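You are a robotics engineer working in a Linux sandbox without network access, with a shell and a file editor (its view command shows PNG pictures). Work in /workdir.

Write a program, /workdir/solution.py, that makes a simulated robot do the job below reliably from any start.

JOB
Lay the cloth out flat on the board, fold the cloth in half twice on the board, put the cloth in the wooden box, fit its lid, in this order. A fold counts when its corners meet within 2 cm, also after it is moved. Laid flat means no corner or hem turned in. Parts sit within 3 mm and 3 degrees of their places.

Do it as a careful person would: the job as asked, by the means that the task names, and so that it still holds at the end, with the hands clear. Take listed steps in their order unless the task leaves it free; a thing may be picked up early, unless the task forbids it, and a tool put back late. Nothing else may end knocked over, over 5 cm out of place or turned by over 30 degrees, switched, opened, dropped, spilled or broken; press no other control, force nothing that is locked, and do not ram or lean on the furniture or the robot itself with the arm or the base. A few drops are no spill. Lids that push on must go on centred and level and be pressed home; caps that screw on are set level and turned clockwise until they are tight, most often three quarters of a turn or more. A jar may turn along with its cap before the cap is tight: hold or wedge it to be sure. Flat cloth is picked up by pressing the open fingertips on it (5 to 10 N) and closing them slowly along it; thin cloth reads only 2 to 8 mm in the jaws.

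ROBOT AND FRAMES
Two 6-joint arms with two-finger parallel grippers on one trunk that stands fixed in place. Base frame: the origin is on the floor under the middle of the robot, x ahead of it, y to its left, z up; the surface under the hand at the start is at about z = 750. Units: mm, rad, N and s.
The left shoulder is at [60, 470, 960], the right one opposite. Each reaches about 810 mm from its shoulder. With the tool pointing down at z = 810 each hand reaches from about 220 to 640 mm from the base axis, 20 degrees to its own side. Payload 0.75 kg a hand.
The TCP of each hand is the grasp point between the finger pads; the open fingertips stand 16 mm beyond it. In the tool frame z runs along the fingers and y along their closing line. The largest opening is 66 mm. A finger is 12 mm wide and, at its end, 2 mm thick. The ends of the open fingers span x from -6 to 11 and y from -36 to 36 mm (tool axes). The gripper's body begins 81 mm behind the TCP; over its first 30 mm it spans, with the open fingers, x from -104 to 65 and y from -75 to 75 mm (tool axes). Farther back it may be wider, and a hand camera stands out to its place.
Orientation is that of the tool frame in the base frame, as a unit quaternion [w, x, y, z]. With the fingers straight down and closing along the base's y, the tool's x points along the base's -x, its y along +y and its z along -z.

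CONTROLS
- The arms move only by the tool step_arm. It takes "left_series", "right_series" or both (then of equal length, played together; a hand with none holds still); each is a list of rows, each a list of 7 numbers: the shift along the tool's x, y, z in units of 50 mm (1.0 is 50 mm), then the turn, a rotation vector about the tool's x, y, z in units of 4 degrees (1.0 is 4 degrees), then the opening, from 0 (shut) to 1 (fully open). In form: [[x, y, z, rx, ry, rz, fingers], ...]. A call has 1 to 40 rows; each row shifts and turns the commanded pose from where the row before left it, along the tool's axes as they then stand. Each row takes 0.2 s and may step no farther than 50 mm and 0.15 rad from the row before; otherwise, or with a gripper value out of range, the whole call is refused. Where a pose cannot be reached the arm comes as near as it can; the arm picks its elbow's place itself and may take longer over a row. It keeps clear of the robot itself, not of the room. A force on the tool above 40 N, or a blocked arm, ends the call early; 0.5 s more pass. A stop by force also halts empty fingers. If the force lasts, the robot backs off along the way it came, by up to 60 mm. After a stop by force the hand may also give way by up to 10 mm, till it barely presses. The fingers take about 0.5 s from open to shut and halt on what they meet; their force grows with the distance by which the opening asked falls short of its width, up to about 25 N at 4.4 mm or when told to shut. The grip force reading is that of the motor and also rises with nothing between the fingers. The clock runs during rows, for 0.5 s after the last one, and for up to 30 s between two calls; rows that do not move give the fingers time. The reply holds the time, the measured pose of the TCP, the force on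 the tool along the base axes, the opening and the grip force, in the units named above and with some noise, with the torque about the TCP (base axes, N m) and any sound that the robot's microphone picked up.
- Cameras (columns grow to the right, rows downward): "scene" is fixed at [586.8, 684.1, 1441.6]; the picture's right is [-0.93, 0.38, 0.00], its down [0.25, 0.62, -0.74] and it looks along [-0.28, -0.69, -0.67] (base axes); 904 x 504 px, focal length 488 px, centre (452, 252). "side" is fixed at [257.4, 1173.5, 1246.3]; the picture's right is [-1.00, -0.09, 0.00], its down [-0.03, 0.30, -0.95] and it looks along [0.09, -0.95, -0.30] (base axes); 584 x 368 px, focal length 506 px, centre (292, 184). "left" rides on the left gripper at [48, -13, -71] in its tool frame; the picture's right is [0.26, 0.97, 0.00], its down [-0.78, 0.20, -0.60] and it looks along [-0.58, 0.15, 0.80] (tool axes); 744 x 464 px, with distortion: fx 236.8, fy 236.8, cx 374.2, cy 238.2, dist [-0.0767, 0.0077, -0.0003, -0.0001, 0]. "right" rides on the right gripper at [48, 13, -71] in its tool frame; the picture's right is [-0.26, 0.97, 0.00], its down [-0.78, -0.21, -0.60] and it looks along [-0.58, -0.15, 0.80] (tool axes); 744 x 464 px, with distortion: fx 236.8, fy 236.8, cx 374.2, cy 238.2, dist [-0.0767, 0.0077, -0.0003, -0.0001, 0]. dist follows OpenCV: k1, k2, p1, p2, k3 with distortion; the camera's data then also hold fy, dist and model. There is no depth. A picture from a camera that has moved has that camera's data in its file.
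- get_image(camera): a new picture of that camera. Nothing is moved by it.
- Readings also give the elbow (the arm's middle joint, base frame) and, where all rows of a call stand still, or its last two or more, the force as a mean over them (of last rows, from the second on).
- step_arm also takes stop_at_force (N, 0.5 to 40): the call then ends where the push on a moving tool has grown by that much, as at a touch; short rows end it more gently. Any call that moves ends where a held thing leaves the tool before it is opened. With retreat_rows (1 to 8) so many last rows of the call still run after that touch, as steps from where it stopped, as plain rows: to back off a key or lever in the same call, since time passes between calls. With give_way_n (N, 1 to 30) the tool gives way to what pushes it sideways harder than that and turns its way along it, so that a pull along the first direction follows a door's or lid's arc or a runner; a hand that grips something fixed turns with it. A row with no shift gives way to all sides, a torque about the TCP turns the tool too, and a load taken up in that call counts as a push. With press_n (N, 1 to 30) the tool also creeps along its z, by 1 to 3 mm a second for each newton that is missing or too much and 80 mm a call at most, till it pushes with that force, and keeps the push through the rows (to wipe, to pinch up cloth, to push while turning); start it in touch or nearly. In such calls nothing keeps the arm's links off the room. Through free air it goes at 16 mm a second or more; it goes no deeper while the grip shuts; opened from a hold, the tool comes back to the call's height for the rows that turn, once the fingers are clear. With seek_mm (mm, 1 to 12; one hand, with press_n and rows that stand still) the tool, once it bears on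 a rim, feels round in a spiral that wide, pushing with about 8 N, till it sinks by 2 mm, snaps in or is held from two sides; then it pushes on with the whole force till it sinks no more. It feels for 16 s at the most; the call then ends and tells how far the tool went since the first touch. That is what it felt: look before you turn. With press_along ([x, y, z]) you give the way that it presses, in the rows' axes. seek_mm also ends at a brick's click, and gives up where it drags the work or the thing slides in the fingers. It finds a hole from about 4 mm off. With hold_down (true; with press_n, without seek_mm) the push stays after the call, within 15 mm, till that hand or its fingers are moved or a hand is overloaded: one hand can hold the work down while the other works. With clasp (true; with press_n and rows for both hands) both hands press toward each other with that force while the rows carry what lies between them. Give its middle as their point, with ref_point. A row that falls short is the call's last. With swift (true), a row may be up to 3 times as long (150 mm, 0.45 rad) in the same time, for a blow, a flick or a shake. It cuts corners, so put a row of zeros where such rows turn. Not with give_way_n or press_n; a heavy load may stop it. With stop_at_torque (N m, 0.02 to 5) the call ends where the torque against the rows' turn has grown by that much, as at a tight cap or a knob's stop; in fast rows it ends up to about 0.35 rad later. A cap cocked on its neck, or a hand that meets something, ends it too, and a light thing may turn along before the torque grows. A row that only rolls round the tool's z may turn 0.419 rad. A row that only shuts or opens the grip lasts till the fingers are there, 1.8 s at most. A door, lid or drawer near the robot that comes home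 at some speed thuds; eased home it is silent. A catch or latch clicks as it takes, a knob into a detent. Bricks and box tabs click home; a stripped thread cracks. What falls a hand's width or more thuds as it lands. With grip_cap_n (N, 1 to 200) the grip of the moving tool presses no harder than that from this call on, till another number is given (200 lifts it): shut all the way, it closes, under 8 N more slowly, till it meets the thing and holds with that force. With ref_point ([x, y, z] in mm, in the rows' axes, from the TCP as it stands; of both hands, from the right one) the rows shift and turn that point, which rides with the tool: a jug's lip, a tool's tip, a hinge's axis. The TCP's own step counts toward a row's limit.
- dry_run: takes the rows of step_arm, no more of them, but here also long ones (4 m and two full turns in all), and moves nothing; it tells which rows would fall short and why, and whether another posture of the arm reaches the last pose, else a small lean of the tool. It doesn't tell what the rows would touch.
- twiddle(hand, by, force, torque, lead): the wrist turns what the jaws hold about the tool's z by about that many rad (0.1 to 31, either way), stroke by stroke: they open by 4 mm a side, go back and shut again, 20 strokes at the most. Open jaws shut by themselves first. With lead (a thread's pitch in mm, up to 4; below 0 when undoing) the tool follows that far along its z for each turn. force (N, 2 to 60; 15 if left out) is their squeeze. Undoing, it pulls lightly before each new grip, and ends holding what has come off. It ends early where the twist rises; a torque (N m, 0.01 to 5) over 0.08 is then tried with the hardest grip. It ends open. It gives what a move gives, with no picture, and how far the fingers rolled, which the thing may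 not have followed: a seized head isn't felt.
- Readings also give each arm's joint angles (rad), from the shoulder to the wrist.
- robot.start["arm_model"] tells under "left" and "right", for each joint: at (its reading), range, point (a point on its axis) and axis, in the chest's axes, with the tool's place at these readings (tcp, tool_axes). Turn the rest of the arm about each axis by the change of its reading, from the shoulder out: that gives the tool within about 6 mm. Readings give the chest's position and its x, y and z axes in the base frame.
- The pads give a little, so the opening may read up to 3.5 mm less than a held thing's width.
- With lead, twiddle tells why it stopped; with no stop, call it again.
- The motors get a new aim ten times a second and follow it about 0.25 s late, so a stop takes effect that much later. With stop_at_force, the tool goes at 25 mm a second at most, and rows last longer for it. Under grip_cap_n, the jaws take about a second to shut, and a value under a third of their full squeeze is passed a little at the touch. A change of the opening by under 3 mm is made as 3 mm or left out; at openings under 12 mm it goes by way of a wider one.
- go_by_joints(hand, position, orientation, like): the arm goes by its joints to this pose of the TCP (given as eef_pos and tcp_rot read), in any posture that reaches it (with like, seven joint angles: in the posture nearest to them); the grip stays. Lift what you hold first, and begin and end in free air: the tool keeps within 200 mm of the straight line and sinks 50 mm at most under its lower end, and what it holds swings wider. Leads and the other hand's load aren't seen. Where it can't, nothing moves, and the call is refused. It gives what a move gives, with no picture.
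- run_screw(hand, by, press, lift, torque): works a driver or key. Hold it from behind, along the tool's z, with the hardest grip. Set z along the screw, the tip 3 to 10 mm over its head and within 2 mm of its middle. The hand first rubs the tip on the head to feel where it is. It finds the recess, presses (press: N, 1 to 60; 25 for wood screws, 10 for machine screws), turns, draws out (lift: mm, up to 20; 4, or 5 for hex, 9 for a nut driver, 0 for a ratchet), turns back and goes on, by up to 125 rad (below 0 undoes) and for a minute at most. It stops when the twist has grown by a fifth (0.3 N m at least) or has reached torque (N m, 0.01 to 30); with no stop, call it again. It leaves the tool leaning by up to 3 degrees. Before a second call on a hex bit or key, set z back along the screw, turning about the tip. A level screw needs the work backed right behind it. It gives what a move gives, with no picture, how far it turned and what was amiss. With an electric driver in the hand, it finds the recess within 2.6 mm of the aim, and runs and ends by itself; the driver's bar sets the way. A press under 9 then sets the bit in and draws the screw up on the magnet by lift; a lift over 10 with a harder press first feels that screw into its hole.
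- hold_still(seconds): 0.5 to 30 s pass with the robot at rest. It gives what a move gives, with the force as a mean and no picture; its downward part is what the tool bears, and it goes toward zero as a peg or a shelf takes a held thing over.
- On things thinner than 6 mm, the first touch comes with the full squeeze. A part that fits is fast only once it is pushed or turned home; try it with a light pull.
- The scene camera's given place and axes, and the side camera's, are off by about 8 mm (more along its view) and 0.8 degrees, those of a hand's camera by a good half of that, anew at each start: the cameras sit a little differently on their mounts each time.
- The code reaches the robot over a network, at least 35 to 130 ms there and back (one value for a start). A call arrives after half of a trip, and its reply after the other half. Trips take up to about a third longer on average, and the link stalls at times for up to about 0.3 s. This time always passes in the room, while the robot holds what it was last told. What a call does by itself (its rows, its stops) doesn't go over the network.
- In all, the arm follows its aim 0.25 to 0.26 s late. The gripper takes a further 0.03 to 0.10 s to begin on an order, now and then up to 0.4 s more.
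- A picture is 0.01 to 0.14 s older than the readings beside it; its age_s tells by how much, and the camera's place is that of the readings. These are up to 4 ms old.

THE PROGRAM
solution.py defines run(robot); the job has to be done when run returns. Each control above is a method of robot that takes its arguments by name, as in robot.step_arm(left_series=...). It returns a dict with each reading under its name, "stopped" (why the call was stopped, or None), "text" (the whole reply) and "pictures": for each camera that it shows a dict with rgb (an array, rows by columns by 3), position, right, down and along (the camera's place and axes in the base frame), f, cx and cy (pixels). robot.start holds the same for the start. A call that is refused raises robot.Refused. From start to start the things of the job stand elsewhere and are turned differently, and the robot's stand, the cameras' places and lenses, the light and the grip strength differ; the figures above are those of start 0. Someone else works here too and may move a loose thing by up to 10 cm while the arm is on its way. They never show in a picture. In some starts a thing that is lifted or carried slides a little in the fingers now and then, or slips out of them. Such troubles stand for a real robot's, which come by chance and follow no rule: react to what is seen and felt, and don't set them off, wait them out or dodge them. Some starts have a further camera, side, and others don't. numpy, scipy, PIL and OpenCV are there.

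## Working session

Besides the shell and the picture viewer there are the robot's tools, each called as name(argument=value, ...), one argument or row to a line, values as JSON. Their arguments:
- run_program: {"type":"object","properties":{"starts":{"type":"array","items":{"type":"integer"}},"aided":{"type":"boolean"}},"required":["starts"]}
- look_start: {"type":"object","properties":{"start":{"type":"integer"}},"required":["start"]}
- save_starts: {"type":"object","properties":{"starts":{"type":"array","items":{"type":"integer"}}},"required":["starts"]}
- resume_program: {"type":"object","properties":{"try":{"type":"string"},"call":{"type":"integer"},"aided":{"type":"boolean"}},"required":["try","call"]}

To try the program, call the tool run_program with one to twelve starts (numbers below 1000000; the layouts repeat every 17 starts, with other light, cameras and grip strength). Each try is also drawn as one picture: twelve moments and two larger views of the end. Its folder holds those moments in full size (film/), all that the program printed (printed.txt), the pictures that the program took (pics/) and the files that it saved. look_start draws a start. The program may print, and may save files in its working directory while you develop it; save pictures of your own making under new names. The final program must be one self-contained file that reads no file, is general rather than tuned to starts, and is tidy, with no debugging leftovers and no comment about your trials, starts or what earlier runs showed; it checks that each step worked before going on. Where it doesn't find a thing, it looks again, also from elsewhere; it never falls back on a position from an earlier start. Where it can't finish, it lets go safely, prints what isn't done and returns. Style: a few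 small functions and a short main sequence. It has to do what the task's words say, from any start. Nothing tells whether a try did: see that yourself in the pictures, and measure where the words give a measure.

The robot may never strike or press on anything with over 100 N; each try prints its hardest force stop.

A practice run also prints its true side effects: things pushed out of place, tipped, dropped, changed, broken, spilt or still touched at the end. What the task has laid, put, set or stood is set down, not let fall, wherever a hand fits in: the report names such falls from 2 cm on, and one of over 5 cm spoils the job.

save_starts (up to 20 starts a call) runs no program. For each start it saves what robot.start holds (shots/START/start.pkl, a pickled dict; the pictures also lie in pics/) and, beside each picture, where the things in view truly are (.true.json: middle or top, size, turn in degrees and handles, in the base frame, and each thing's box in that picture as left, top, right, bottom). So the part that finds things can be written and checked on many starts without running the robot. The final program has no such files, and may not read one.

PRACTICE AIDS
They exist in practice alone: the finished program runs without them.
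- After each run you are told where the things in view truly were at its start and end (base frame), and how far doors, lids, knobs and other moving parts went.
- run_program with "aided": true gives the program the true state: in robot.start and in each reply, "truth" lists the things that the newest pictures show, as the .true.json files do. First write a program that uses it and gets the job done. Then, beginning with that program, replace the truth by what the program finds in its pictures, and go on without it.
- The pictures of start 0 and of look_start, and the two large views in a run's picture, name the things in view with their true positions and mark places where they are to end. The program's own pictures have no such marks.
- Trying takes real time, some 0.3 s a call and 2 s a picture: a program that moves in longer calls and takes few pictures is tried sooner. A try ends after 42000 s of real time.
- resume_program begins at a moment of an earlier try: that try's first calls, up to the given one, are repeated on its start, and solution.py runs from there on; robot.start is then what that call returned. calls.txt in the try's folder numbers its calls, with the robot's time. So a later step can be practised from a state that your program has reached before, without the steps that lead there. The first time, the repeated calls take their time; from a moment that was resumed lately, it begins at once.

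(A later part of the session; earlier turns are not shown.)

```bash
cd /workdir && cat src/e_sight.py src/h_box.py src/i_main.py dev/spy.py
```

```text
# ---------------------------------------------------------------- seeing the cloth

def largest_part(mask):
    parts = ndimage.label(mask)[0]
    return parts == np.bincount(parts.ravel(), minlength=2)[1:].argmax() + 1


class Cloth:
    """The cloth as seen from above: a level grid with its footprint."""

    PITCH = 2.0

    def __init__(self, views, around, board, half=300):
        self.points = ground(np.r_[around[:2], board.centre[2] + 2], 0, half, self.PITCH)
        shown = np.array([view.shows(self.points) for view in views])
        colours = np.array([view.colours(view.pixels(self.points)) for view in views])
        pale = np.array([self.pale(view, seen, board) for view, seen in zip(views, colours)])
        allowed = (self.points[..., 0] > 150) | (abs(self.points[..., 1]) > 680)
        allowed &= (abs((self.points - board.centre) @ turn(UP * board.yaw)) < (280, 590, 9)).all(-1)
        largest = largest_part(ndimage.binary_opening((pale | ~shown).all(0) & pale.any(0) & allowed, np.ones((3, 3))))
        self.mask = ndimage.binary_fill_holes(ndimage.binary_closing(largest, np.ones((3, 3))))
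        self.whole = ndimage.binary_erosion(shown.any(0), iterations=3)[self.mask].all()
        self.cells = self.points[self.mask]
        self.share = len(self.cells) * (self.PITCH / CLOTH) ** 2
        self.roomy = (self.points - board.centre) @ heading(board.yaw + QUARTER) > 10 - BOARD / 2
        self.raised = pale.any(0) & ~pale.all(0) & shown.all(0)

    @staticmethod
    def pale(view, colours, board):
        """Which colours are neither blue like the table nor as dark or as yellow as the board."""
        brown = view.colours(view.pixels(ground(*board, BOARD / 2 - 6, 6)))
        brown = brown[(warmth(brown) > .33) & (brown[..., 0] > np.maximum(1.17 * brown[..., 1], 70))]
        _, board_green, board_blue = np.median(brown, 0) if len(brown) > 200 else (130, 100, 75)
        green, blue = colours[..., 1], colours[..., 2]
        warm = warmth(colours) > -.12
        bright = blue > np.maximum(1.25 * board_blue, .58 * ndimage.maximum_filter(blue * warm, 7))
        return ndimage.binary_closing(warm & bright & (green / blue < .96 * board_green / board_blue))

    def at(self, layer, points):
        cells = (np.asarray(points) - self.points[0, 0])[..., :2] / self.PITCH
        return ndimage.map_coordinates(layer.astype(float), np.moveaxis(cells, -1, 0), order=1)

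    def corner(self, first, second):
        """Where the edges meet that face these two ways."""
        if self.share < .01:
            raise Trouble("the cloth is not where it was")
        inner = self.cells[(self.cells @ (first + second)).argmax()] - 32 * (first + second)
        steps, band = np.arange(.5, 60)[:, None, None], np.arange(-20, 21, 4)[:, None]
        return inner + sum(way * np.median(self.at(self.mask, inner + steps * way + band * other).sum(0))
                           for way, other in permutations((first, second)))

    def frame(self):
        """The rectangle around the cloth: its middle, its yaw, and its depth and width."""
        middle, sizes, angle = cv2.minAreaRect(self.cells[:, :2].astype(np.float32))
        quarters = -round(angle / 90)
        return np.r_[middle, self.cells[0, 2]], angle * DEG + quarters * QUARTER, np.roll(sizes, quarters)

    def axes(self):
        """The ways ahead and to the left along the sides of the cloth."""
        return turn(UP * self.frame()[1]).T[:2]

    def outer_corners(self):
        """The corners of the cloth as a rectangle: far left, near left, near right and far right."""
        way, across = self.axes()
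        return np.array([self.corner(way * out, across * side) for out, side in ((1, 1), (-1, 1), (-1, -1), (1, -1))])

    def sides(self):
        """The lengths of its far, left, near and right sides."""
        corners = self.outer_corners()
        return length(corners - np.roll(corners, 1, 0))

    def bluntness(self):
        """How far the cloth stays back from each of its outer corners."""
        return length(self.cells - self.outer_corners()[:, None]).min(1)

    def tips(self):
        """The tips of the outline, likeliest first. The cloth's own corners are sharp, low and far out."""
        def around(layer, radius):
            disc = length(ground(np.zeros(3), 0, radius, self.PITCH)) < radius
            return cv2.filter2D(layer.astype(float), -1, disc / disc.sum())

        blunt = np.where(self.mask, around(self.mask, 30), 1)
        odds = 6.7 - 26 * blunt - 6 * around(self.raised, 36) + length(self.points - self.cells.mean(0)) / 65
        peaks = (odds == ndimage.maximum_filter(odds, 25)) & (blunt < .45) & self.roomy
        tips = [Corner(place, bearing(self.cells[length(self.cells - place) < 45].mean(0) - place), chance, broad)
                for place, chance, broad in zip(self.points[peaks], expit(odds[peaks]), blunt[peaks] > P['broad'])]
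        return sorted(tips, key=lambda tip: -tip.merit)

    def square_corners(self):
        """The places where the outline is most like a right angle, the best first."""
        line = np.arange(-21, 70, self.PITCH)
        wedge, found = np.float32(np.minimum.outer(line, line) > 0), []
        for yaw in np.arange(0, 360, 4) * DEG:
            points = ground(self.cells.mean(0), yaw, 300, self.PITCH)
            misfit = cv2.matchTemplate(np.float32(self.at(self.mask, points)), wedge, cv2.TM_SQDIFF) / wedge.size
            found += [Corner(points[i + 10:i + 12, j + 10:j + 12].mean((0, 1)), yaw + QUARTER / 2, 1 - misfit[i, j])
                      for i, j in np.argwhere((misfit == ndimage.minimum_filter(misfit, 31)) & (misfit < .07))]
        found.sort(key=lambda corner: -corner.merit)
        return [corner for k, corner in enumerate(found)
                if all(length(corner.place - better.place) > 50 for better in found[:k])]


def lookout(arm, centre, scale=1.0):
    """A pose from which this hand's camera sees the surroundings of centre, clear of the fingers."""
    for back, off in product(range(190, 600, 50), (90, 75, 60, 45)):
        yaw, lean = -arm.side * off * DEG, np.arctan2(back + 160, 440) - 22 * DEG
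        tip = centre + (UP * 370 - heading(yaw) * back) * scale
        rot = pointing(yaw, lean) @ turn(UP * arm.side * 10 * DEG)
        if arm.reaches(tip, rot):
            return Step(tip, rot, 1.0)
    raise Trouble(f"the {arm.name} hand cannot look at {np.round(centre)}")


def survey(rig, centre):
    """Lift the hands and take a picture of centre with each of them."""
    if any(arm.holding for arm in rig.arms):
        let_go(rig)
    rig.move({arm: [rig.rise(arm), lookout(arm, centre), Step()] for arm in rig.arms})
    return [rig.look(arm) for arm in rig.arms]


def find_cloth(rig, expected):
    """Look for the cloth where it is expected, then all along the table."""
    for centre in (expected, *(place_on(rig.board, 0, left) for left in (0, 360, -250))):
        for _ in range(2):
            cloth = Cloth(survey(rig, centre), centre, rig.board)
            if cloth.share < .07:
                break
            if cloth.whole:
                return cloth
            centre = cloth.cells.mean(0)
        else:
            return cloth
    raise Trouble("the cloth is not in view")


# ---------------------------------------------------------------- box and lid

def spot_wood(view, board):
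    """The rough places of the box and of the lid, which is the one with a dark knob."""
    def free(points):
        return np.all([off_centre(square, points) > size / 2 for square, size in zip(squares, (BOARD, BOX))], 0)

    def knob(square):
        red = view.colours(view.pixels(ground(square.centre + UP * 20, 0, 40, 2)))[..., 0]
        return ndimage.black_tophat(ndimage.uniform_filter(red, 5), 25)[10:-10, 10:-10].max() / np.median(red)

    squares = [board]
    for _ in range(2):
        squares.append(find_square(view, place_on(board, 40, -380, LID_HEIGHT - BOARD_HEIGHT), 380, BOX, free)[1])
    box, lid = sorted(squares[1:], key=knob)
    return Square(box.centre + UP * (BOX_HEIGHT - LID_HEIGHT), box.yaw), lid


def fit_slab(views, rough, height, spread, least):
    """The top of the box or the lid, fitted to at least so many points of its outline in these views."""
    def square(x):
        return Square(rough.centre + x[:3] * (spread, spread, 2), wrap(rough.yaw, QUARTER) + x[3] * 5 * DEG)

    x, agreeing = fit_outlines(lambda x: [(view, *slab_outline(square(x), BOX, height, view.place)) for view in views],
                               4, (45, 25, 10, 4))
    SAY('fit', x.round(1), agreeing, square(x).centre, round(square(x).yaw / DEG, 1))
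    if agreeing < least:
        raise Trouble("the box or its lid is not where it was seen")
    return square(x)


def look_down(rig, centre):
    """Pictures of centre from above, with the right hand turned three ways."""
    arm, views = rig.right, []
    for yaw in (60, 0, -60):
        rig.move({arm: [rig.rise(arm), arm.step_to(centre, pointing(yaw * DEG), 1.0, 230), Step()]})
        views.append(rig.look(arm))
    return views


def find_box_and_lid(rig):
    """Spot both with the scene camera, or else with the hand's, and measure them from nearby."""
    rig.park(rig.arms)
    for left in (None, -380, -480, -280):
        if left:
            rig.move({rig.right: [rig.right.step_to(place_on(rig.board, 40, left), pointing(QUARTER), 1.0, 380)]})
        box, lid = spot_wood(rig.look(rig.right) if left else rig.scene(), rig.board)
        try:
            return [fit_slab(look_down(rig, rough.centre), rough, height, 25, 70)
                    for rough, height in ((box, BOX_HEIGHT), (lid, LID_PLATE))]
        except Trouble as trouble:
            print(trouble)
    raise Trouble("the box and its lid are not in view")


def pick_up(rig, cloth):
    """Take all layers of the folded cloth at the board's edge, and hand them to the right hand by their corners."""
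    (left, right), (way, across) = rig.arms, cloth.axes()
    corner = place_on(rig.board, P['xp'] - place_on(rig.board, 0, BOARD / 2)[0], BOARD / 2)
    press_on(rig, {left: cloth.frame()[0]})
    drag(rig, {left: corner - cloth.outer_corners()[0]})
    rig.park([left])
    Edge(rig, corner, 1).take_layers(4, 26)
    rig.park([right])
    start = left.goal.tip
    rig.carry(*({left: Step(start - (way + across) * back + UP * up, sideways(left, rig.board.yaw, lean, roll))}
                for back, up, lean, roll in ((5, 50, 45, 150), (20, 120, 35, 140), (60, 235, 35, 120))), speed=100)
    rig.carry({left: Step(np.array([400, 20, start[2] + 235]), sideways(left, 0, 35, 90))}, speed=120)
    tip, rot = left.pose()
    for beside, inside in ((-2, 18), (-8, 24), (-14, 30)):
        jaws = [Step(tip + rot @ (aside, 0, inside), rot[:, ::-1] * -1, 1.0) for aside in (120, 75, beside)]
        rig.move({right: jaws[:2]})
        rig.robot.both('before')
        rig.move({right: jaws[2:]}, 60)
        rig.robot.both('in')
        if shut_on_cloth(rig, right, 3, 4):
            rig.move({left: [Step(opening=.4), Step(), Step(tip - rot[:, 2] * 70, rot)]}, 80, grip_cap_n=200)
            return rig.park([left])
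        rig.move({right: [Step(opening=1.0), jaws[1]]}, 80, grip_cap_n=200)
    raise Trouble("the right hand missed the corners")


def stow(rig, box):
    """Trail the folded cloth that hangs in the right hand into the box. Gives the box."""
    def held(across, up, yaw=42, lean=38, roll=90):
        rot = sideways(arm, box.yaw + yaw * DEG, lean, roll)
        return {arm: Step(place_on(box, across, across, up - BOX_DEPTH), rot)}

    arm = rig.right
    rig.carry(held(-55, 245), speed=150)
    seen = fit_slab([rig.look(arm), rig.scene()], box, BOX_HEIGHT, 25, 15)
    box = seen if length(seen.centre - box.centre) > 18 else box
    rig.carry(*(held(*point) for point in (
        (-58, 205), (-80, 186), (-54, 160), *P['lay'])), speed=80)
    let_slip(rig, {arm: arm.goal}, ((20, 10), (45, 35), (50, 80)))
    return box


def take_lid(rig, lid):
    """Grip the knob with the fingertips on the lid."""
    arm, outward = rig.right, bearing(lid.centre - rig.right.shoulder)
    hold = within_reach(arm.level_step(lid.centre, outward + wrap(lid.yaw + QUARTER / 2 - outward, QUARTER), 1.0, 40))
    rig.move({arm: [rig.rise(arm), *(arm.step_to(hold.tip + UP * up, hold.rot, 1.0) for up in (130, 60))]})
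    if length(fit_slab([rig.look(arm)], lid, LID_PLATE, 25, 8).centre - lid.centre) > 7:
        raise Trouble("the lid has moved")
    rig.carry({arm: Step(hold.tip + UP * 9, hold.rot)}, speed=100)
    grip_knob(rig)


def grip_knob(rig):
    rig.press({rig.right: rig.right.goal}, 3, [1.0] * 6 + [.8, .6, .5, .42, .34, 0.0, 0.0], grip_cap_n=200)
    if abs(rig.right.width - KNOB) > 4:
        raise Trouble("the fingers missed the knob")


def put_lid_on(rig, box, lid):
    """Take the lid, see how it sits in the hand, and press it home. If it stays too high, lay it back."""
    def too_high():
        SAY('lid at', arm.goal.tip - home[arm].tip, round(arm.goal.tip[2] - taken[arm].tip[2], 1))
        return arm.goal.tip[2] - taken[arm].tip[2] > BOX_HEIGHT - LID_PLATE + 3.5

    arm = rig.right
    take_lid(rig, lid)
    taken = {arm: arm.goal}
    rig.carry(shifted(taken, UP * 90), speed=100)
    tip, rot = arm.pose()
    held = fit_slab([rig.look(arm)], Square(lid.centre + tip - taken[arm].tip, lid.yaw), LID_PLATE, 3, 0)
    swing = turn(UP * wrap(box.yaw - held.yaw, QUARTER))
    home = {arm: Step(box.centre + UP * LID_PLATE + swing @ (tip - held.centre), swing @ rot)}
    rig.carry(shifted(home, UP * 55), speed=120)
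    rig.carry(shifted(home, UP * 14), speed=60)
    rig.press(home, 10, [0.0] * 12)
    if too_high():
        rig.press(home, 22, [0.0] * 5, seek_mm=6)
    rig.press(home, 15, [0.0] * 4 + [1.0] * 8)
    rig.press(home, 3, [1.0] * 8)
    if too_high():
        grip_knob(rig)
        rig.carry(shifted(home, UP * 55), shifted(taken, UP * 90), shifted(taken, UP * 4), speed=100)
        raise Trouble("the lid did not go home")


# ---------------------------------------------------------------- the job

def check_fold(rig, place, depth, width):
    """Look at the folded cloth. Where its sides show that the corners do not meet, undo the fold."""
    cloth = find_cloth(rig, place)
    excess = cloth.sides() - (width, depth, width, depth)
    SAY('check', depth, width, excess.round(), round(cloth.share, 2), rig.robot.offsets())
    if excess.max() > 22 or excess.min() < -25:
        P['tries'] > 1 and fetch(rig, cloth.cells.mean(0))
        raise Trouble("the fold is not true")
    return cloth


def fold_twice(rig, cloth):
    """Fold the flat cloth to a strip, and the strip to a square. Gives where that then lies."""
    first_fold(rig, cloth)
    place = turn_strip(rig, check_fold(rig, work_place(rig), CLOTH / 2, CLOTH))
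    second_fold(rig, check_fold(rig, place, CLOTH, CLOTH / 2))
    return place + X * 30


def pack_cloth(rig):
    for _ in range(P['tries']):
        with recovering(rig):
            place = fold_twice(rig, spread(rig))
            box, _ = find_box_and_lid(rig)
            pick_up(rig, check_fold(rig, place, CLOTH / 2, CLOTH / 2))
            box = stow(rig, box)
            cloth = Cloth(look_down(rig, box.centre), box.centre, rig.board, 200)
            SAY('in box', round(cloth.share, 2), off_centre(box, cloth.cells).max().round(), cloth.sides().round(), rig.robot.offsets())
            return
    raise Trouble("the cloth could not be folded and put away")


def close_box(rig):
    for _ in range(3):
        with recovering(rig):
            return put_lid_on(rig, *find_box_and_lid(rig))
    raise Trouble("the lid is not on")


def main(rig):
    calibrate(rig)
    pack_cloth(rig)
    close_box(rig)
    rig.park(rig.arms)
import pickle, time, sys
np.set_printoptions(precision=1, suppress=True, linewidth=220)
class Spy:
    """dev wrapper: logs each call"""
    def __init__(s,robot):
        s.r=robot; s.Refused=robot.Refused; s.start=dict(robot.start); s.T={}; s.n=0; s.t0=time.time(); s.rig=None; s.log=open('log.txt','w'); s.pk=open('views.pkl','wb'); s.t=0; s.marks={}
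        s.start['pictures']=dict(s.start.get('pictures',{})); s.note(s.start); s.st=None
        if STATES and s.start['time_s']>0: _,_,s.n,s.st=min(STATES,key=lambda x:abs(x[1]-s.start['time_s'])+('board' in s.T and 9*length(np.subtract(x[0],s.T['board']['top']))))
        for h in ('left','right'):
            if h not in s.start['pictures']: s.start['pictures'][h]=s.get_image(camera=h)['pictures'][h]
    def note(s,r):
        for t in r.get('truth',[]): s.T[t['name']]=t
    def where(s):
        f=sys._getframe(2); o=[]
        while f and f.f_code.co_name!='run':
            if f.f_code.co_name not in('move','picture','<listcomp>','<dictcomp>','call','main','pack_cloth','fold_twice','close_box'): o.append(f.f_code.co_name)
            f=f.f_back
        return '/'.join(o[::-1])
    def cloth(s):
        t=s.T.get('cloth'); return f"{np.array(t['own_corners']).astype(int).tolist()} open={t['lies_open']} top={t['top_z']}" if t else ''
    def corners(s): return np.array(s.T['cloth']['own_corners'])
    def state(s):
        g=s.rig; return dict(err={a.name:a.error.tolist() for a in (g.left,g.right)},mount={a.name:[m.tolist() for m in a.mount] for a in (g.left,g.right)},scene=g.scene_error.tolist(),board=g.board and [g.board.centre.tolist(),float(g.board.yaw)],arms=[a.name for a in g.arms])
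    def get_image(s,camera):
        r=s.r.get_image(camera=camera); s.n+=1; s.note(r); w=s.where(); print(s.n,'pic',camera,w,file=s.log,flush=True)
        if s.rig and s.rig.board:
            p=dict(r['pictures'][camera]); p['rgb']=cv2.imencode('.jpg',p['rgb'],[1,97,cv2.IMWRITE_JPEG_SAMPLING_FACTOR,cv2.IMWRITE_JPEG_SAMPLING_FACTOR_444])[1]
            pickle.dump(dict(n=s.n,cam=camera,where=w,pic=p,q={a.name:a.joints for a in (s.rig.left,s.rig.right)},w={a.name:a.width for a in (s.rig.left,s.rig.right)},T=dict(s.T),state=s.state()),s.pk); s.pk.flush()
        return r
    def __getattr__(s,name):
        def call(**k):
            r=getattr(s.r,name)(**k); s.n+=1; s.note(r); s.t=r.get('time_s',s.t); o=f"{s.n} {name if name!='step_arm' else ''} {s.where()} t={s.t} {r.get('stopped') or ''}"
            for a in (s.rig.left,s.rig.right):
                if (a.name+'_series' in k or k.get('hand')==a.name) and name!='dry_run':
                    a.read(r); o+=f"\n     {a.name[0]} {a.pose()[0]} e={a.pose()[0]-a.goal.tip} F={r[a.name+'_force']} w={a.width} g={a.squeeze} lean={np.arcsin(-a.pose()[1][2,0])/DEG:.0f} tilt={np.arcsin(a.pose()[1][2,1])/DEG:.1f} face={wrap(bearing(a.pose()[1][:,1])-QUARTER)/DEG:.0f}"
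            x=[l for l in r.get('text','').split('\n') if l.strip() and not l.startswith(('left_','right_','time_s','chest','truth','stopped','left joints','right joints','stops so'))]
            if x: o+='\n     TEXT '+' | '.join(x)[:300]
            d=s.gap()
            if d<45: o+=f'\n     NEAR {d:.0f}'
            c=s.cloth()
            if c!=s.marks.get('c'): o+='\n     cloth '+c; s.marks['c']=c
            for x in r:
                if 'sound' in x or 'heard' in x: o+=f'\n     {x} {r[x]}'
            print(o,file=s.log,flush=True); return r
        return call
    def gap(s):
        P=[]
        for a in (s.rig.left,s.rig.right):
            t,R=a.pose(); w=t-R[:,2]*HAND; e=a.shoulder+turn(UP*a.joints[0])@turn(Y*a.joints[1])@UPPER_ARM
            P.append(np.vstack([t+Arm.BODY@R.T,np.linspace(t,w,6),np.linspace(w,e,8)]))
        return length(P[0][:,None]-P[1]).min()
    def nearest(s,p):
        c=s.corners()+s.rig.board.centre-s.T['board']['top']; return (p-c[length(c-p).argmin()]).round()
    def in_hand(s,a):
        c=s.corners()+s.rig.board.centre-s.T['board']['top']; t,R=a.pose(); return ((c[length(c-t)<120]-t)@R).astype(int).tolist()
    def offsets(s):
        c=s.corners(); return 'OFF '+str(sorted(int(length(a-b)) for a,b in combinations(c,2) if length(a-b)<150))
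    def both(s,tag,only=None):
        A=only or [a for a in s.rig.arms if a.pose()[0][1]<500]
        for a in A: s.rig.look(a)
        if only: return s.say(*tag)
        s.rig.scene(); s.say(tag,[(a.width,a.pose()[0].round()) for a in A])
    def inspect(s,cloth):
        rig=s.rig; mid,yaw,size=cloth.frame(rig.board.yaw); C=cloth.outer_corners(rig.board.yaw)
        def over(arm,p,face,H=230):
            rot=pointing(face,-4*DEG); return arm.step_to(p+UP*H-rot@arm.mount[0],rot,1.0)
        def shots(P):
            rig.park([a for a in rig.arms if a not in P]); rig.move({a:[p,Step()] for a,p in P.items()}); [rig.look(a) for a in P]
        with suppress(Trouble):
            if size.min()>250:
                for l,r in ((0,3),(1,2)): shots({rig.left:over(rig.left,C[l],yaw-QUARTER),rig.right:over(rig.right,C[r],yaw+QUARTER)})
            elif size[1]>250: shots({rig.left:over(rig.left,C[1],yaw-QUARTER),rig.right:over(rig.right,C[2],yaw+QUARTER)})
            elif size[0]>250:
                for k in (2,3): shots({rig.right:over(rig.right,C[k],yaw+QUARTER)})
            else:
                shots({rig.right:rig.right.step_to(C[3]-heading(yaw+1.3)*25+UP*35,pointing(yaw+1.3,40*DEG),1.0)})
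    def say(s,*a):
        print(f'#{s.n} t={s.t} real={time.time()-s.t0:.0f}',*a,s.cloth(),flush=True); print('##',*a,file=s.log,flush=True)
def attach(spy,rig):
    spy.rig=rig; globals()["SAY"]=spy.say
    STATE=spy.st
    if STATE:
        for a in (rig.left,rig.right):
            a.error=np.array(STATE['err'][a.name]); a.mount=tuple(np.array(m) for m in STATE['mount'][a.name]); a.goal=Step(*a.pose()); a.opening=0.0 if a.squeeze>2 else min(1.,a.width/66)
        rig.scene_error=np.array(STATE['scene']); rig.board=Square(np.array(STATE['board'][0]),STATE['board'][1]); rig.arms=[a for a in rig.arms if a.name in STATE['arms']]
    return rig
```

```bash
cd /workdir && cat src/f_cloth.py
```

```text
# ---------------------------------------------------------------- spreading the cloth

def work_place(rig, ahead=32, aside=28):
    """A place at most so far from the middle of the board, drawn toward where both hands reach best."""
    toward = (np.array([420.0, 0, 0]) - rig.board.centre) @ turn(UP * rig.board.yaw)
    return place_on(rig.board, np.clip(toward[0], -ahead, ahead), np.clip(toward[1], -aside, aside))


def open_place(rig):
    """A place for the open cloth where the hands have room on both sides of it."""
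    return np.array([400.0, max(rig.board.centre[1] + 65, 0), rig.board.centre[2]])


def apart(holds):
    """Whether two hands at these poses keep off each other."""
    (first, first_rot, _), (second, second_rot, _) = holds.values()
    way = heading(bearing(second - first))
    body = np.vstack([Arm.BODY, [(side * 45, 0, -HAND) for side in (1, -1)]])
    return (body @ first_rot.T @ way).max() - (body @ second_rot.T @ way).min() + 20 < length(second - first)


def within_reach(hold):
    if not hold:
        raise Trouble("a hand does not reach the place that it needs")
    return hold


def on_ground(board, hold):
    """A hold, tilted where only one of its fingers comes down on the board."""
    span = hold.opening * 66
    first, second = off_centre(board, hold.tip + np.outer((-.5, .5), hold.rot[:, 1] * span)) > BOARD / 2
    return Step(hold.tip, hold.rot @ turn(X * (int(second) - int(first)) * BOARD_HEIGHT / span), hold.opening)


def pinch(rig, holds, force=7, slides=None):
    """Press the open fingertips down and close them slowly on the cloth. Gives where they were pressed."""
    holds = {arm: within_reach(hold) for arm, hold in holds.items()}
    rig.park([arm for arm in rig.arms if arm not in holds and not arm.holding])
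    rig.move({arm: [arm.step_to(hold.tip + UP * 110, *hold[1:])] for arm, hold in holds.items()}, tries=1)
    pressed = {}
    for tilt in (0, 1.5 * DEG, -1.5 * DEG):
        rig.move({arm: [Step(hold.tip + UP * up, on_ground(rig.board, hold).rot @ turn(X * tilt)) for up in (50, 20, 7)]
                  for arm, hold in holds.items()}, 130)
        rig.press(holds, force, [1.0] * 8)
        pressed.update({arm: Step(arm.goal.tip, hold.rot) for arm, hold in holds.items()})
        widest = max(hold.opening for hold in holds.values())
        stopped = rig.press(holds, force, [*np.arange(widest - .06, .17, -.06), 0.0, 0.0], slides, grip_cap_n=22)
        for squeeze in (23, 24):
            if stopped or min(arm.squeeze for arm in holds) < 12:
                stopped = rig.press(holds, min(force, 8), [0.0] * 3, grip_cap_n=squeeze)
        holds = {arm: Step(*hold[:2], min(hold.opening + .12, 1)) for arm, hold in holds.items() if not arm.holding}
        if not holds:
            return pressed
        rig.move({arm: [arm.step_to(arm.goal.tip + UP * 30, hold.rot), Step(opening=hold.opening)]
                  for arm, hold in holds.items()})
    raise Trouble("the fingers did not catch the cloth")


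def unpinch(rig, holds, slides=None):
    """Open the fingers while they press down, which draws the pinched ridge flat."""
    rig.press(holds, 3, [0.0] * 6 + [*np.linspace(.2, .6, 7)], slides)


def let_go(rig):
    """Lower what hangs in the hands to the board, and open them."""
    loaded = {arm: arm.goal for arm in rig.arms if arm.holding}
    if any(step.tip[2] > rig.board.centre[2] + 65 for step in loaded.values()):
        middle = np.mean([step.tip for step in loaded.values()], 0)
        ends = {arm: Step(work_place(rig) + np.clip(step.tip - middle, -140, 140) * (X + Y), step.rot)
                for arm, step in loaded.items()}
        with suppress(Trouble):
            rig.park([arm for arm in rig.arms if arm not in loaded])
            rig.carry({arm: rig.rise(arm) for arm in loaded}, shifted(ends, UP * 150), shifted(ends, UP * 20))
    rig.grip(rig.arms, 1.0)


def press_on(rig, places, opening=1.0):
    """Press the fingertips of each hand on the cloth at its place."""
    holds = {arm: within_reach(arm.level_step(place, -arm.side * QUARTER, opening, 30, 30))
             for arm, place in places.items()}
    rig.move({arm: [rig.rise(arm), *(arm.step_to(hold.tip + UP * up, *hold[1:]) for up in (80, 25, 10))]
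              for arm, hold in holds.items()})
    rig.press(holds, 5, [opening] * 8)


def drag(rig, shifts):
    """Slide the hands that press on the cloth."""
    goals = {arm: arm.goal.tip + shift for arm, shift in shifts.items()}
    for _ in range(4):
        rests = {arm: (goal - arm.goal.tip) * (X + Y) for arm, goal in goals.items()}
        if any(rests[arm] @ shift > 2.5 * length(shift) for arm, shift in shifts.items()):
            rows = int(max(map(length, rests.values())) / 10) + 3
            rig.press({arm: Step(*arm.goal[:2], arm.opening) for arm in shifts}, 5, [1.0] * rows,
                      {arm: rest / rows for arm, rest in rests.items()})


def slide_cloth(rig, cloth, goal):
    """Press on the leading part of the open cloth with both hands, and drag it to goal, square to the board."""
    start = Square(*cloth.frame()[:2])
    ahead = np.clip(4 * within(start, goal)[0], -60, 55)
    lefts = {rig.left: np.clip(BOARD / 2 - 22 - within(rig.board, start.centre)[1], 10, 105), rig.right: -115}
    end = Square(np.maximum(goal, (0, -42 - lefts[rig.left], 0)), rig.board.yaw)
    SAY('DO slide', (goal - start.centre).round(), round((start.yaw - rig.board.yaw) / DEG))
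    press_on(rig, {arm: place_on(start, ahead, left) for arm, left in lefts.items()})
    drag(rig, {arm: place_on(end, ahead, left + 3 * arm.side) - place_on(start, ahead, left)
               for arm, left in lefts.items()})


def turn_cloth(rig, cloth, goal):
    """Press on the cloth with both hands, and slide it to goal with a quarter turn to the left."""
    def ends(share, up):
        lead = min(share * 2.5, 1)
        frame = Square(mix(start.centre, goal, lead), mix(start.yaw, rig.board.yaw + QUARTER, share))
        return {arm: Step(place_on(frame, arm.side * ahead, arm.side * (108 + 10 * lead) - inward, up),
                          pointing(frame.yaw + facing, lean * DEG))
                for arm, facing, lean in zip(rig.arms, (-QUARTER, 0), (5, 20))}

    start, ahead = Square(*cloth.frame()[:2]), max(cloth.frame()[2][0] / 2 - 80, 0)
    inward = np.clip(within(rig.board, start.centre)[1] - 75, 0, 25)
    SAY('DO turn', (goal - start.centre).round(), round((start.yaw - rig.board.yaw) / DEG))
    rig.move({arm: [arm.step_to(*step[:2], 1.0)] for arm, step in ends(0, 110).items()})
    rig.carry(ends(0, 16), speed=130)
    rig.press(ends(0, 0), 6, [1.0] * 10)
    rig.carry(*(ends(share, 2) for share in (.2, .4, .6, .8, 1)), speed=60, press_n=6)


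def lay_down(rig, ends, way, drop):
    """Trail the hanging cloth onto the board along way, till the hands are at ends."""
    path = [shifted(ends, (UP * up - way * back) * drop) for back, up in (
        (1.2, 1.1), (1.18, 1.0), (.97, .88), (.54, .54), (.28, .18), (.17, .04), (0, 0))]
    rig.carry(path[0])
    rig.carry(*path[1:], speed=160)


def tip_hold(arm, tip):
    """A pose with the fingers astride a narrow tip, or on a broad one to take its top layer alone; or None."""
    depth, opening = (38, .64) if tip.broad else (P['depth'], 1.0)
    place = tip.place + heading(tip.inward) * depth
    outward = bearing(place - arm.shoulder)
    facing = outward + wrap(tip.inward - outward, np.pi)
    return arm.level_step(place, facing, opening, 20) or arm.level_step(place, facing, min(opening, .8), 90)


def corner_hold(arm, corner, way):
    """A pose with both fingers on a corner, closing along the hem that runs most nearly this way; or None."""
    other, hem = sorted((heading(corner.inward + sign * QUARTER / 2) for sign in (1, -1)), key=way.dot)
    tip = corner.place + hem * 32 + other * 17
    outward = bearing(tip - arm.shoulder) / 2
    return arm.level_step(tip, outward + wrap(bearing(other) - outward, np.pi), .68, 20)


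def turned_hold(arm, hold, tip, angle):
    """A level pose at tip, turned from hold by this angle as far as the wrist allows."""
    yaw = bearing(hold.rot[:, 1]) - QUARTER
    outward = bearing(tip - arm.shoulder)
    yaw = outward + np.clip(wrap(yaw - outward) + wrap(angle), -2.2, 2.2)
    return arm.level_step(tip, yaw, None, 30) or Step(tip, pointing(yaw))


def fetch(rig, place):
    """Bring the cloth from a place on the right back to the board. Gives where it then lies."""
    holds = {rig.right: rig.right.level_step(place, bearing(place - rig.right.shoulder), .7, 40)}
    pinch(rig, holds, 8)
    rig.carry(shifted(holds, UP * 350))
    let_go(rig)
    return work_place(rig)


def shake_out(rig, cloth):
    """Hang the cloth from the left hand and lay it down lengthwise. Gives where it then lies."""
    hold = next(filter(None, (tip_hold(rig.left, tip._replace(broad=False)) for tip in cloth.tips())), None)
    if not hold:
        return fetch(rig, cloth.cells[length(cloth.cells - work_place(rig)).argsort()[len(cloth.cells) // 10]])
    end = Step(np.array([370.0, -90.0, rig.board.centre[2] + 10]), pointing(-60 * DEG))
    pinch(rig, {rig.left: hold})
    rig.carry({rig.left: Step(hold.tip + UP * 330, hold.rot)})
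    lay_down(rig, {rig.left: end}, -Y, 410)
    SAY('DO shake')
    rig.grip([rig.left], 1.0)
    return end.tip + Y * 190


def best_pair(rig, cloth, used):
    """The tips that are likeliest to be the ends of one hem, one for each hand and not both just used."""
    def rating(pair):
        span = length(pair[0].place - pair[1].place)
        again = all(length((used - tip.place)[:, :2]).min() < 65 for tip in pair)
        handy = np.interp(span, (140, 250, 330, 350), (0, 1, 1, .3))
        handy *= abs(pair[0].place - pair[1].place)[1] / span + 3
        return pair[0].merit * pair[1].merit * handy / (1 + 9 * again)

    for pair in sorted(filter(rating, combinations(cloth.tips(), 2)), key=rating, reverse=True)[:8]:
        for left, right in sorted(permutations(pair), key=lambda order: order[1].place[1]):
            holds = {rig.left: tip_hold(rig.left, left), rig.right: tip_hold(rig.right, right)}
            if left.place[1] > right.place[1] - 80 and all(holds.values()) and apart(holds):
                return {rig.left: left, rig.right: right}
    return None


def draw_taut(rig, holds, span):
    """Draw the hands apart, high over the table, till the cloth holds them back. Gives its length between them."""
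    for span in np.arange(min(span - 12, 260), 440, 18):
        rig.carry({arm: Step(open_place(rig) + Y * arm.side * span / 2 + UP * 330, hold.rot)
                   for arm, hold in holds.items()})
        reached = length(rig.left.pose()[0] - rig.right.pose()[0])
        if reached < span - 12:
            break
    return reached - 13


def stretch_out(rig, cloth, pair):
    """Hang the cloth by two tips, draw it taut and lay it down. Gives where it then lies."""
    def ends(span):
        middle = open_place(rig) + way * 137 + Y * max(span / 2 - 190, 0) + UP * 8
        return {arm: turned_hold(arm, hold, middle + Y * arm.side * span / 2,
                                 bearing(-way - Y * arm.side) - pair[arm].inward) for arm, hold in holds.items()}

    holds = {arm: tip_hold(arm, tip) for arm, tip in pair.items()}
    left, right = (hold.tip for hold in holds.values())
    way = X * np.sign(np.cross(left - right, cloth.cells.mean(0) - right)[2])
    pinch(rig, holds)
    rig.carry(shifted(holds, UP * 200))
    span = draw_taut(rig, ends(CLOTH - 25), length(left - right))
    lay_down(rig, ends(span), way, np.interp(span, (300, 400), (285, 215)))
    SAY('DO stretch', int(span), [arm.width for arm in holds], int(way[0]))
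    rig.grip(holds, 1.0)
    return open_place(rig)


def hem_holds(rig, corners):
    """Holds on two of these corners that end one hem, and the length that it lacks; or None."""
    def rating(pair):
        return -sum(corner.merit + .02 * abs(np.cos(corner.inward)) for corner in pair)

    for left, right in sorted(permutations(corners, 2), key=rating):
        hem = left.place - right.place
        way, angles = hem / length(hem), wrap(np.array([right.inward, left.inward + np.pi]) - bearing(hem))
        if 265 < length(hem) < 335 and way[1] > .5 and angles.prod() < 0 and abs(abs(angles) - .8).max() < .45:
            holds = {rig.left: corner_hold(rig.left, left, -way), rig.right: corner_hold(rig.right, right, way)}
            if all(holds.values()) and apart(holds):
                return holds, CLOTH - length(hem)
    return None


def take_hem(rig, holds, lack, middle):
    """Pinch and lift both ends of a hem. Gives the poses that will hold it stretched across middle."""
    left, right = (hold.tip for hold in holds.values())
    along, across = bearing(left - right), rig.board.yaw + QUARTER
    pinch(rig, holds, slides={arm: -2 * arm.side * heading(along) for arm in holds})
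    span = length(rig.left.goal.tip - rig.right.goal.tip) + lack - 6
    SAY('DO hem', [(a.width, rig.robot.nearest(a.goal.tip)[:2]) for a in holds], round(lack), round(span))
    rig.carry(shifted(holds, UP * 200 + (work_place(rig) - mix(left, right, .5)) / 2))
    return {arm: turned_hold(arm, hold, middle + heading(across) * arm.side * span / 2, across - along)
            for arm, hold in holds.items()}


def release_hem(rig, ends):
    """Set the hands down inward, so that the corners trail outward, and draw the hem flat."""
    outward = {arm: arm.side * heading(rig.board.yaw + QUARTER) for arm in ends}
    rig.move({arm: [Step(end.tip - outward[arm] * inward + UP * up, end.rot) for inward, up in ((-2, 12), (17, 7))]
              for arm, end in ends.items()}, 40)
    unpinch(rig, ends, {arm: outward[arm] * 6.8 for arm in ends})


def lay_flat(rig, cloth, holds, lack):
    """Hang the cloth by both ends of a hem and trail it onto the board. Gives where it then lies."""
    left, right = (hold.tip for hold in holds.values())
    way = heading(rig.board.yaw) * np.sign(np.cross(left - right, cloth.cells.mean(0) - right)[2])
    ends = take_hem(rig, holds, lack, work_place(rig) - X * 6 + way * 138)
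    lay_down(rig, shifted(ends, UP * 20), way, 275)
    release_hem(rig, ends)
    return work_place(rig)


class Hem:
    """A side hem, pinched up in its middle by the other hand, so that the hand on its side can reach under it."""

    def __init__(self, rig, cloth, arm):
        self.rig, self.arm, self.holder = rig, arm, rig.arms[arm is rig.left]
        self.way, self.out = cloth.axes() * [[1], [arm.side]]
        for self.nearer in range(0, 60, 10):
            middle = cloth.frame()[0] - self.way * self.nearer
            self.place = middle + self.out * cloth.at(cloth.mask, middle + np.arange(220)[:, None] * self.out).sum()
            self.hold = self.holder.level_step(self.place - self.out * 19, bearing(self.out), .66, 10 + self.nearer // 40 * 10, 6)
            if self.hold:
                break
        pinch(rig, {self.holder: self.hold})

    def held(self, along, up):
        return self.holder.step_to(self.place - self.out * 22 + self.way * along + UP * up,
                                   pointing(bearing(self.out), 40 * DEG))

    def jaws(self, along, inside, up, roll, opening, slant=0):
        """The pose with the lower fingertip there. The hand is rolled and slanted ahead by so many degrees."""
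        rot = sideways(self.arm, bearing(self.way) + slant * DEG * self.arm.side, 54, roll)
        lower = self.place - self.out * inside + self.way * along + UP * up
        return self.arm.step_to(*over_finger(lower, rot, opening))

    def run_along(self, end, depth, path):
        """Lift the hem, gather its far (end 1) or near (end -1) half between the fingers, and let it slide there."""
        rig, arm, holder, jaws, gap = self.rig, self.arm, self.holder, self.jaws, .045
        rig.move({holder: [self.held(0, 60)]})
        rig.move({arm: [jaws(10 * end, -40, up, 40 * end, .8) for up in (100, 25)]})
        rig.move({arm: [jaws(10 * end, -25, 10, 40 * end, .8), Step(), jaws(10 * end, depth - 8, 8, 40 * end, .8)]}, 80)
        rig.move({holder: [self.held(0, 48), self.held(0, 36)],
                  arm: [jaws(30 * end, depth - 4, 13, 25 * end, .55, 4 * end),
                        jaws(50 * end, depth, 17, 10 * end, .2, 9 * end)]}, 40)
        rig.move({arm: [Step(opening=gap), Step(), Step()]}, grip_cap_n=200)
        rig.robot.both(('bit', arm.width, arm.squeeze, rig.robot.in_hand(arm)), [arm])
        if arm.squeeze < 8:
            rig.move({holder: [self.held(-end * back, 27) for back, _, _, _ in path],
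                      arm: [jaws(end * along, inside, 16, 0, gap, end * slant) for _, along, inside, slant in path]}, 60)

    def lowered(self, along=0):
        return Step(self.hold.tip + UP * 10 + self.way * along, self.hold.rot)

    def withdraw(self):
        clear = self.arm.step_to(self.arm.goal.tip + self.out * 86 + UP * 70, self.arm.goal.rot)
        self.rig.move({self.arm: [Step(opening=.5), Step(), clear]}, grip_cap_n=200)


def sideways(arm, yaw, lean, roll=0):
    """A hand pointing across yaw from its own side, one finger above the other, and rolled forward; in degrees."""
    return pointing(yaw - arm.side * QUARTER, lean * DEG) @ turn(-UP * arm.side * (90 + roll) * DEG)


def over_finger(lower, rot, opening):
    """The step that brings the lower fingertip to this place."""
    return Step(lower + rot[:, 1] * np.sign(rot[2, 1]) * opening * 33, rot, opening)


def comb_hem(rig, cloth, arm, ends):
    """Draw these ends of a side hem through the nearly shut fingers, which opens corners that are turned in."""
    hem = Hem(rig, cloth, arm)
    SAY('DO comb', arm.name[0], ends, hem.holder.width)
    for end in ends:
        hem.run_along(end, 44, ((5, 80, 46, 14), (20, 120, 46, 20), (35, 155, 46, 25)))
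        hem.withdraw()
    rig.move({hem.holder: [hem.lowered()]}, 100)
    unpinch(rig, {hem.holder: hem.hold})


def stretch_hem(rig, cloth, side):
    """Press on both ends of the far, left, near or right hem (side 0 to 3), and draw its pleats out."""
    corners = cloth.outer_corners()
    first, second = corners[[(0, 3), (0, 1), (1, 2), (2, 3)][side], :]
    way, lack = heading(bearing(first - second)), CLOTH + 6 - length(first - second)
    inward = np.cross(UP, way) * np.sign(np.cross(UP, way) @ (corners.mean(0) - first))
    SAY('DO pull', side, round(lack))
    press_on(rig, {arm: corner + inward * 24 - way * arm.side * 42 for arm, corner in zip(rig.arms, (first, second))}, .1)
    drag(rig, {arm: way * arm.side * lack / 2 for arm in rig.arms})


def lies_flat(cloth, bluntness=9):
    """Whether the cloth is a full square with four sharp corners."""
    SAY('flat?', round(cloth.share, 2), *([cloth.sides().round(), cloth.bluntness().round()] if cloth.share > .7 else []))
    return cloth.share > .95 and cloth.sides().min() > CLOTH - 15 and cloth.bluntness().max() < bluntness


def attempt(rig, action, cloth, *arguments):
    """Try an action on the cloth. Gives the cloth as it then lies."""
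    with recovering(rig):
        action(rig, cloth, *arguments)
    cloth = find_cloth(rig, cloth.cells.mean(0))
    rig.robot.t and lies_flat(cloth)
    return cloth


def bring(rig, cloth, goal, slack):
    """Slide the cloth till it lies square to the board, within slack of goal. Gives it as it then lies."""
    for _ in range(3):
        middle, yaw, _ = cloth.frame()
        if length(goal - middle) > slack or abs(yaw - rig.board.yaw) > slack / 2 * DEG:
            cloth = attempt(rig, slide_cloth, cloth, goal)
    return cloth


def smooth(rig, cloth):
    """Stretch the hems that are short. Gives the cloth as it then lies."""
    for side in cloth.sides().argsort():
        if cloth.sides()[side] < CLOTH - 11:
            cloth = attempt(rig, stretch_hem, cloth, side)
    return cloth


def tidy(rig, cloth, again):
    """Stretch the hems, and comb those that stay short or blunt. Gives the cloth as it then lies."""
    if not again and cloth.sides().min() > CLOTH - 45 and cloth.bluntness().max() < 9:
        return smooth(rig, cloth)
    if cloth.sides() @ (-1, 1, -1, 1) > (-10 if again > 1 else 20):
        cloth = attempt(rig, turn_cloth, bring(rig, cloth, work_place(rig), 50), work_place(rig))
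    for arm, corners, side in ((rig.right, [3, 2], 3), (rig.left, [0, 1], 1)):
        faulty = (cloth.bluntness()[corners] > 9) | (cloth.sides()[side] < CLOTH - 15)
        if faulty.any() and cloth.share > .65:
            goal = open_place(rig)
            goal[1] = goal[1] if arm is rig.right else np.clip(cloth.frame()[0][1], work_place(rig)[1], -10)
            cloth = attempt(rig, comb_hem, bring(rig, cloth, goal, 22), arm, np.array([1, -1])[faulty])
            cloth = attempt(rig, stretch_hem, cloth, side)
    return smooth(rig, cloth) if cloth.sides().min() > CLOTH - 45 else cloth


def spread(rig):
    """Shake, stretch and comb the cloth till it lies flat on the board."""
    place, used, shares, bluntness = place_on(rig.board, 0, 300), np.zeros((1, 3)), [], 9
    for _ in range(P['rounds']):
        with recovering(rig):
            cloth = find_cloth(rig, place)
            place, shares = cloth.cells.mean(0), [*shares, cloth.share]
            enough = NEARLY_OPEN - .11 * (sum(share > .6 for share in shares) > 2)
            for again in range(5):
                if rig.robot.t > P['until']: raise SystemError
                if cloth.share > enough and not lies_flat(cloth, bluntness):
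                    cloth = tidy(rig, cloth, again)
                if lies_flat(cloth, bluntness):
                    cloth = smooth(rig, bring(rig, cloth, work_place(rig, 25, 25), 16))
                    if lies_flat(cloth, bluntness) and off_centre(rig.board, cloth.cells).max() < BOARD / 2 - 3:
                        return cloth
            stuck = len(shares) > 4 and max(shares[-3:]) < min(max(shares[:-3]) + .05, enough)
            hem, pair = hem_holds(rig, cloth.square_corners()), best_pair(rig, cloth, used)
            if lies_flat(cloth, 16):
                print("one corner stays a little blunt")
                bluntness = 16
            elif stuck or np.ptp(cloth.cells, axis=0).max() < 240 or not (hem or pair):
                place, shares = shake_out(rig, cloth), []
            else:
                place = lay_flat(rig, cloth, *hem) if hem else stretch_out(rig, cloth, pair)
        used = np.array([arm.goal.tip for arm in rig.arms])
    raise Trouble("the cloth does not come to lie flat")


@contextmanager
def recovering(rig):
    """Report trouble, let go safely and carry on."""
    try:
        yield
    except (Trouble, rig.robot.Refused) as trouble:
        SAY('TROUBLE', [arm.width for arm in rig.arms])
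        print(trouble)
        with suppress(Trouble, rig.robot.Refused):
            let_go(rig)
```

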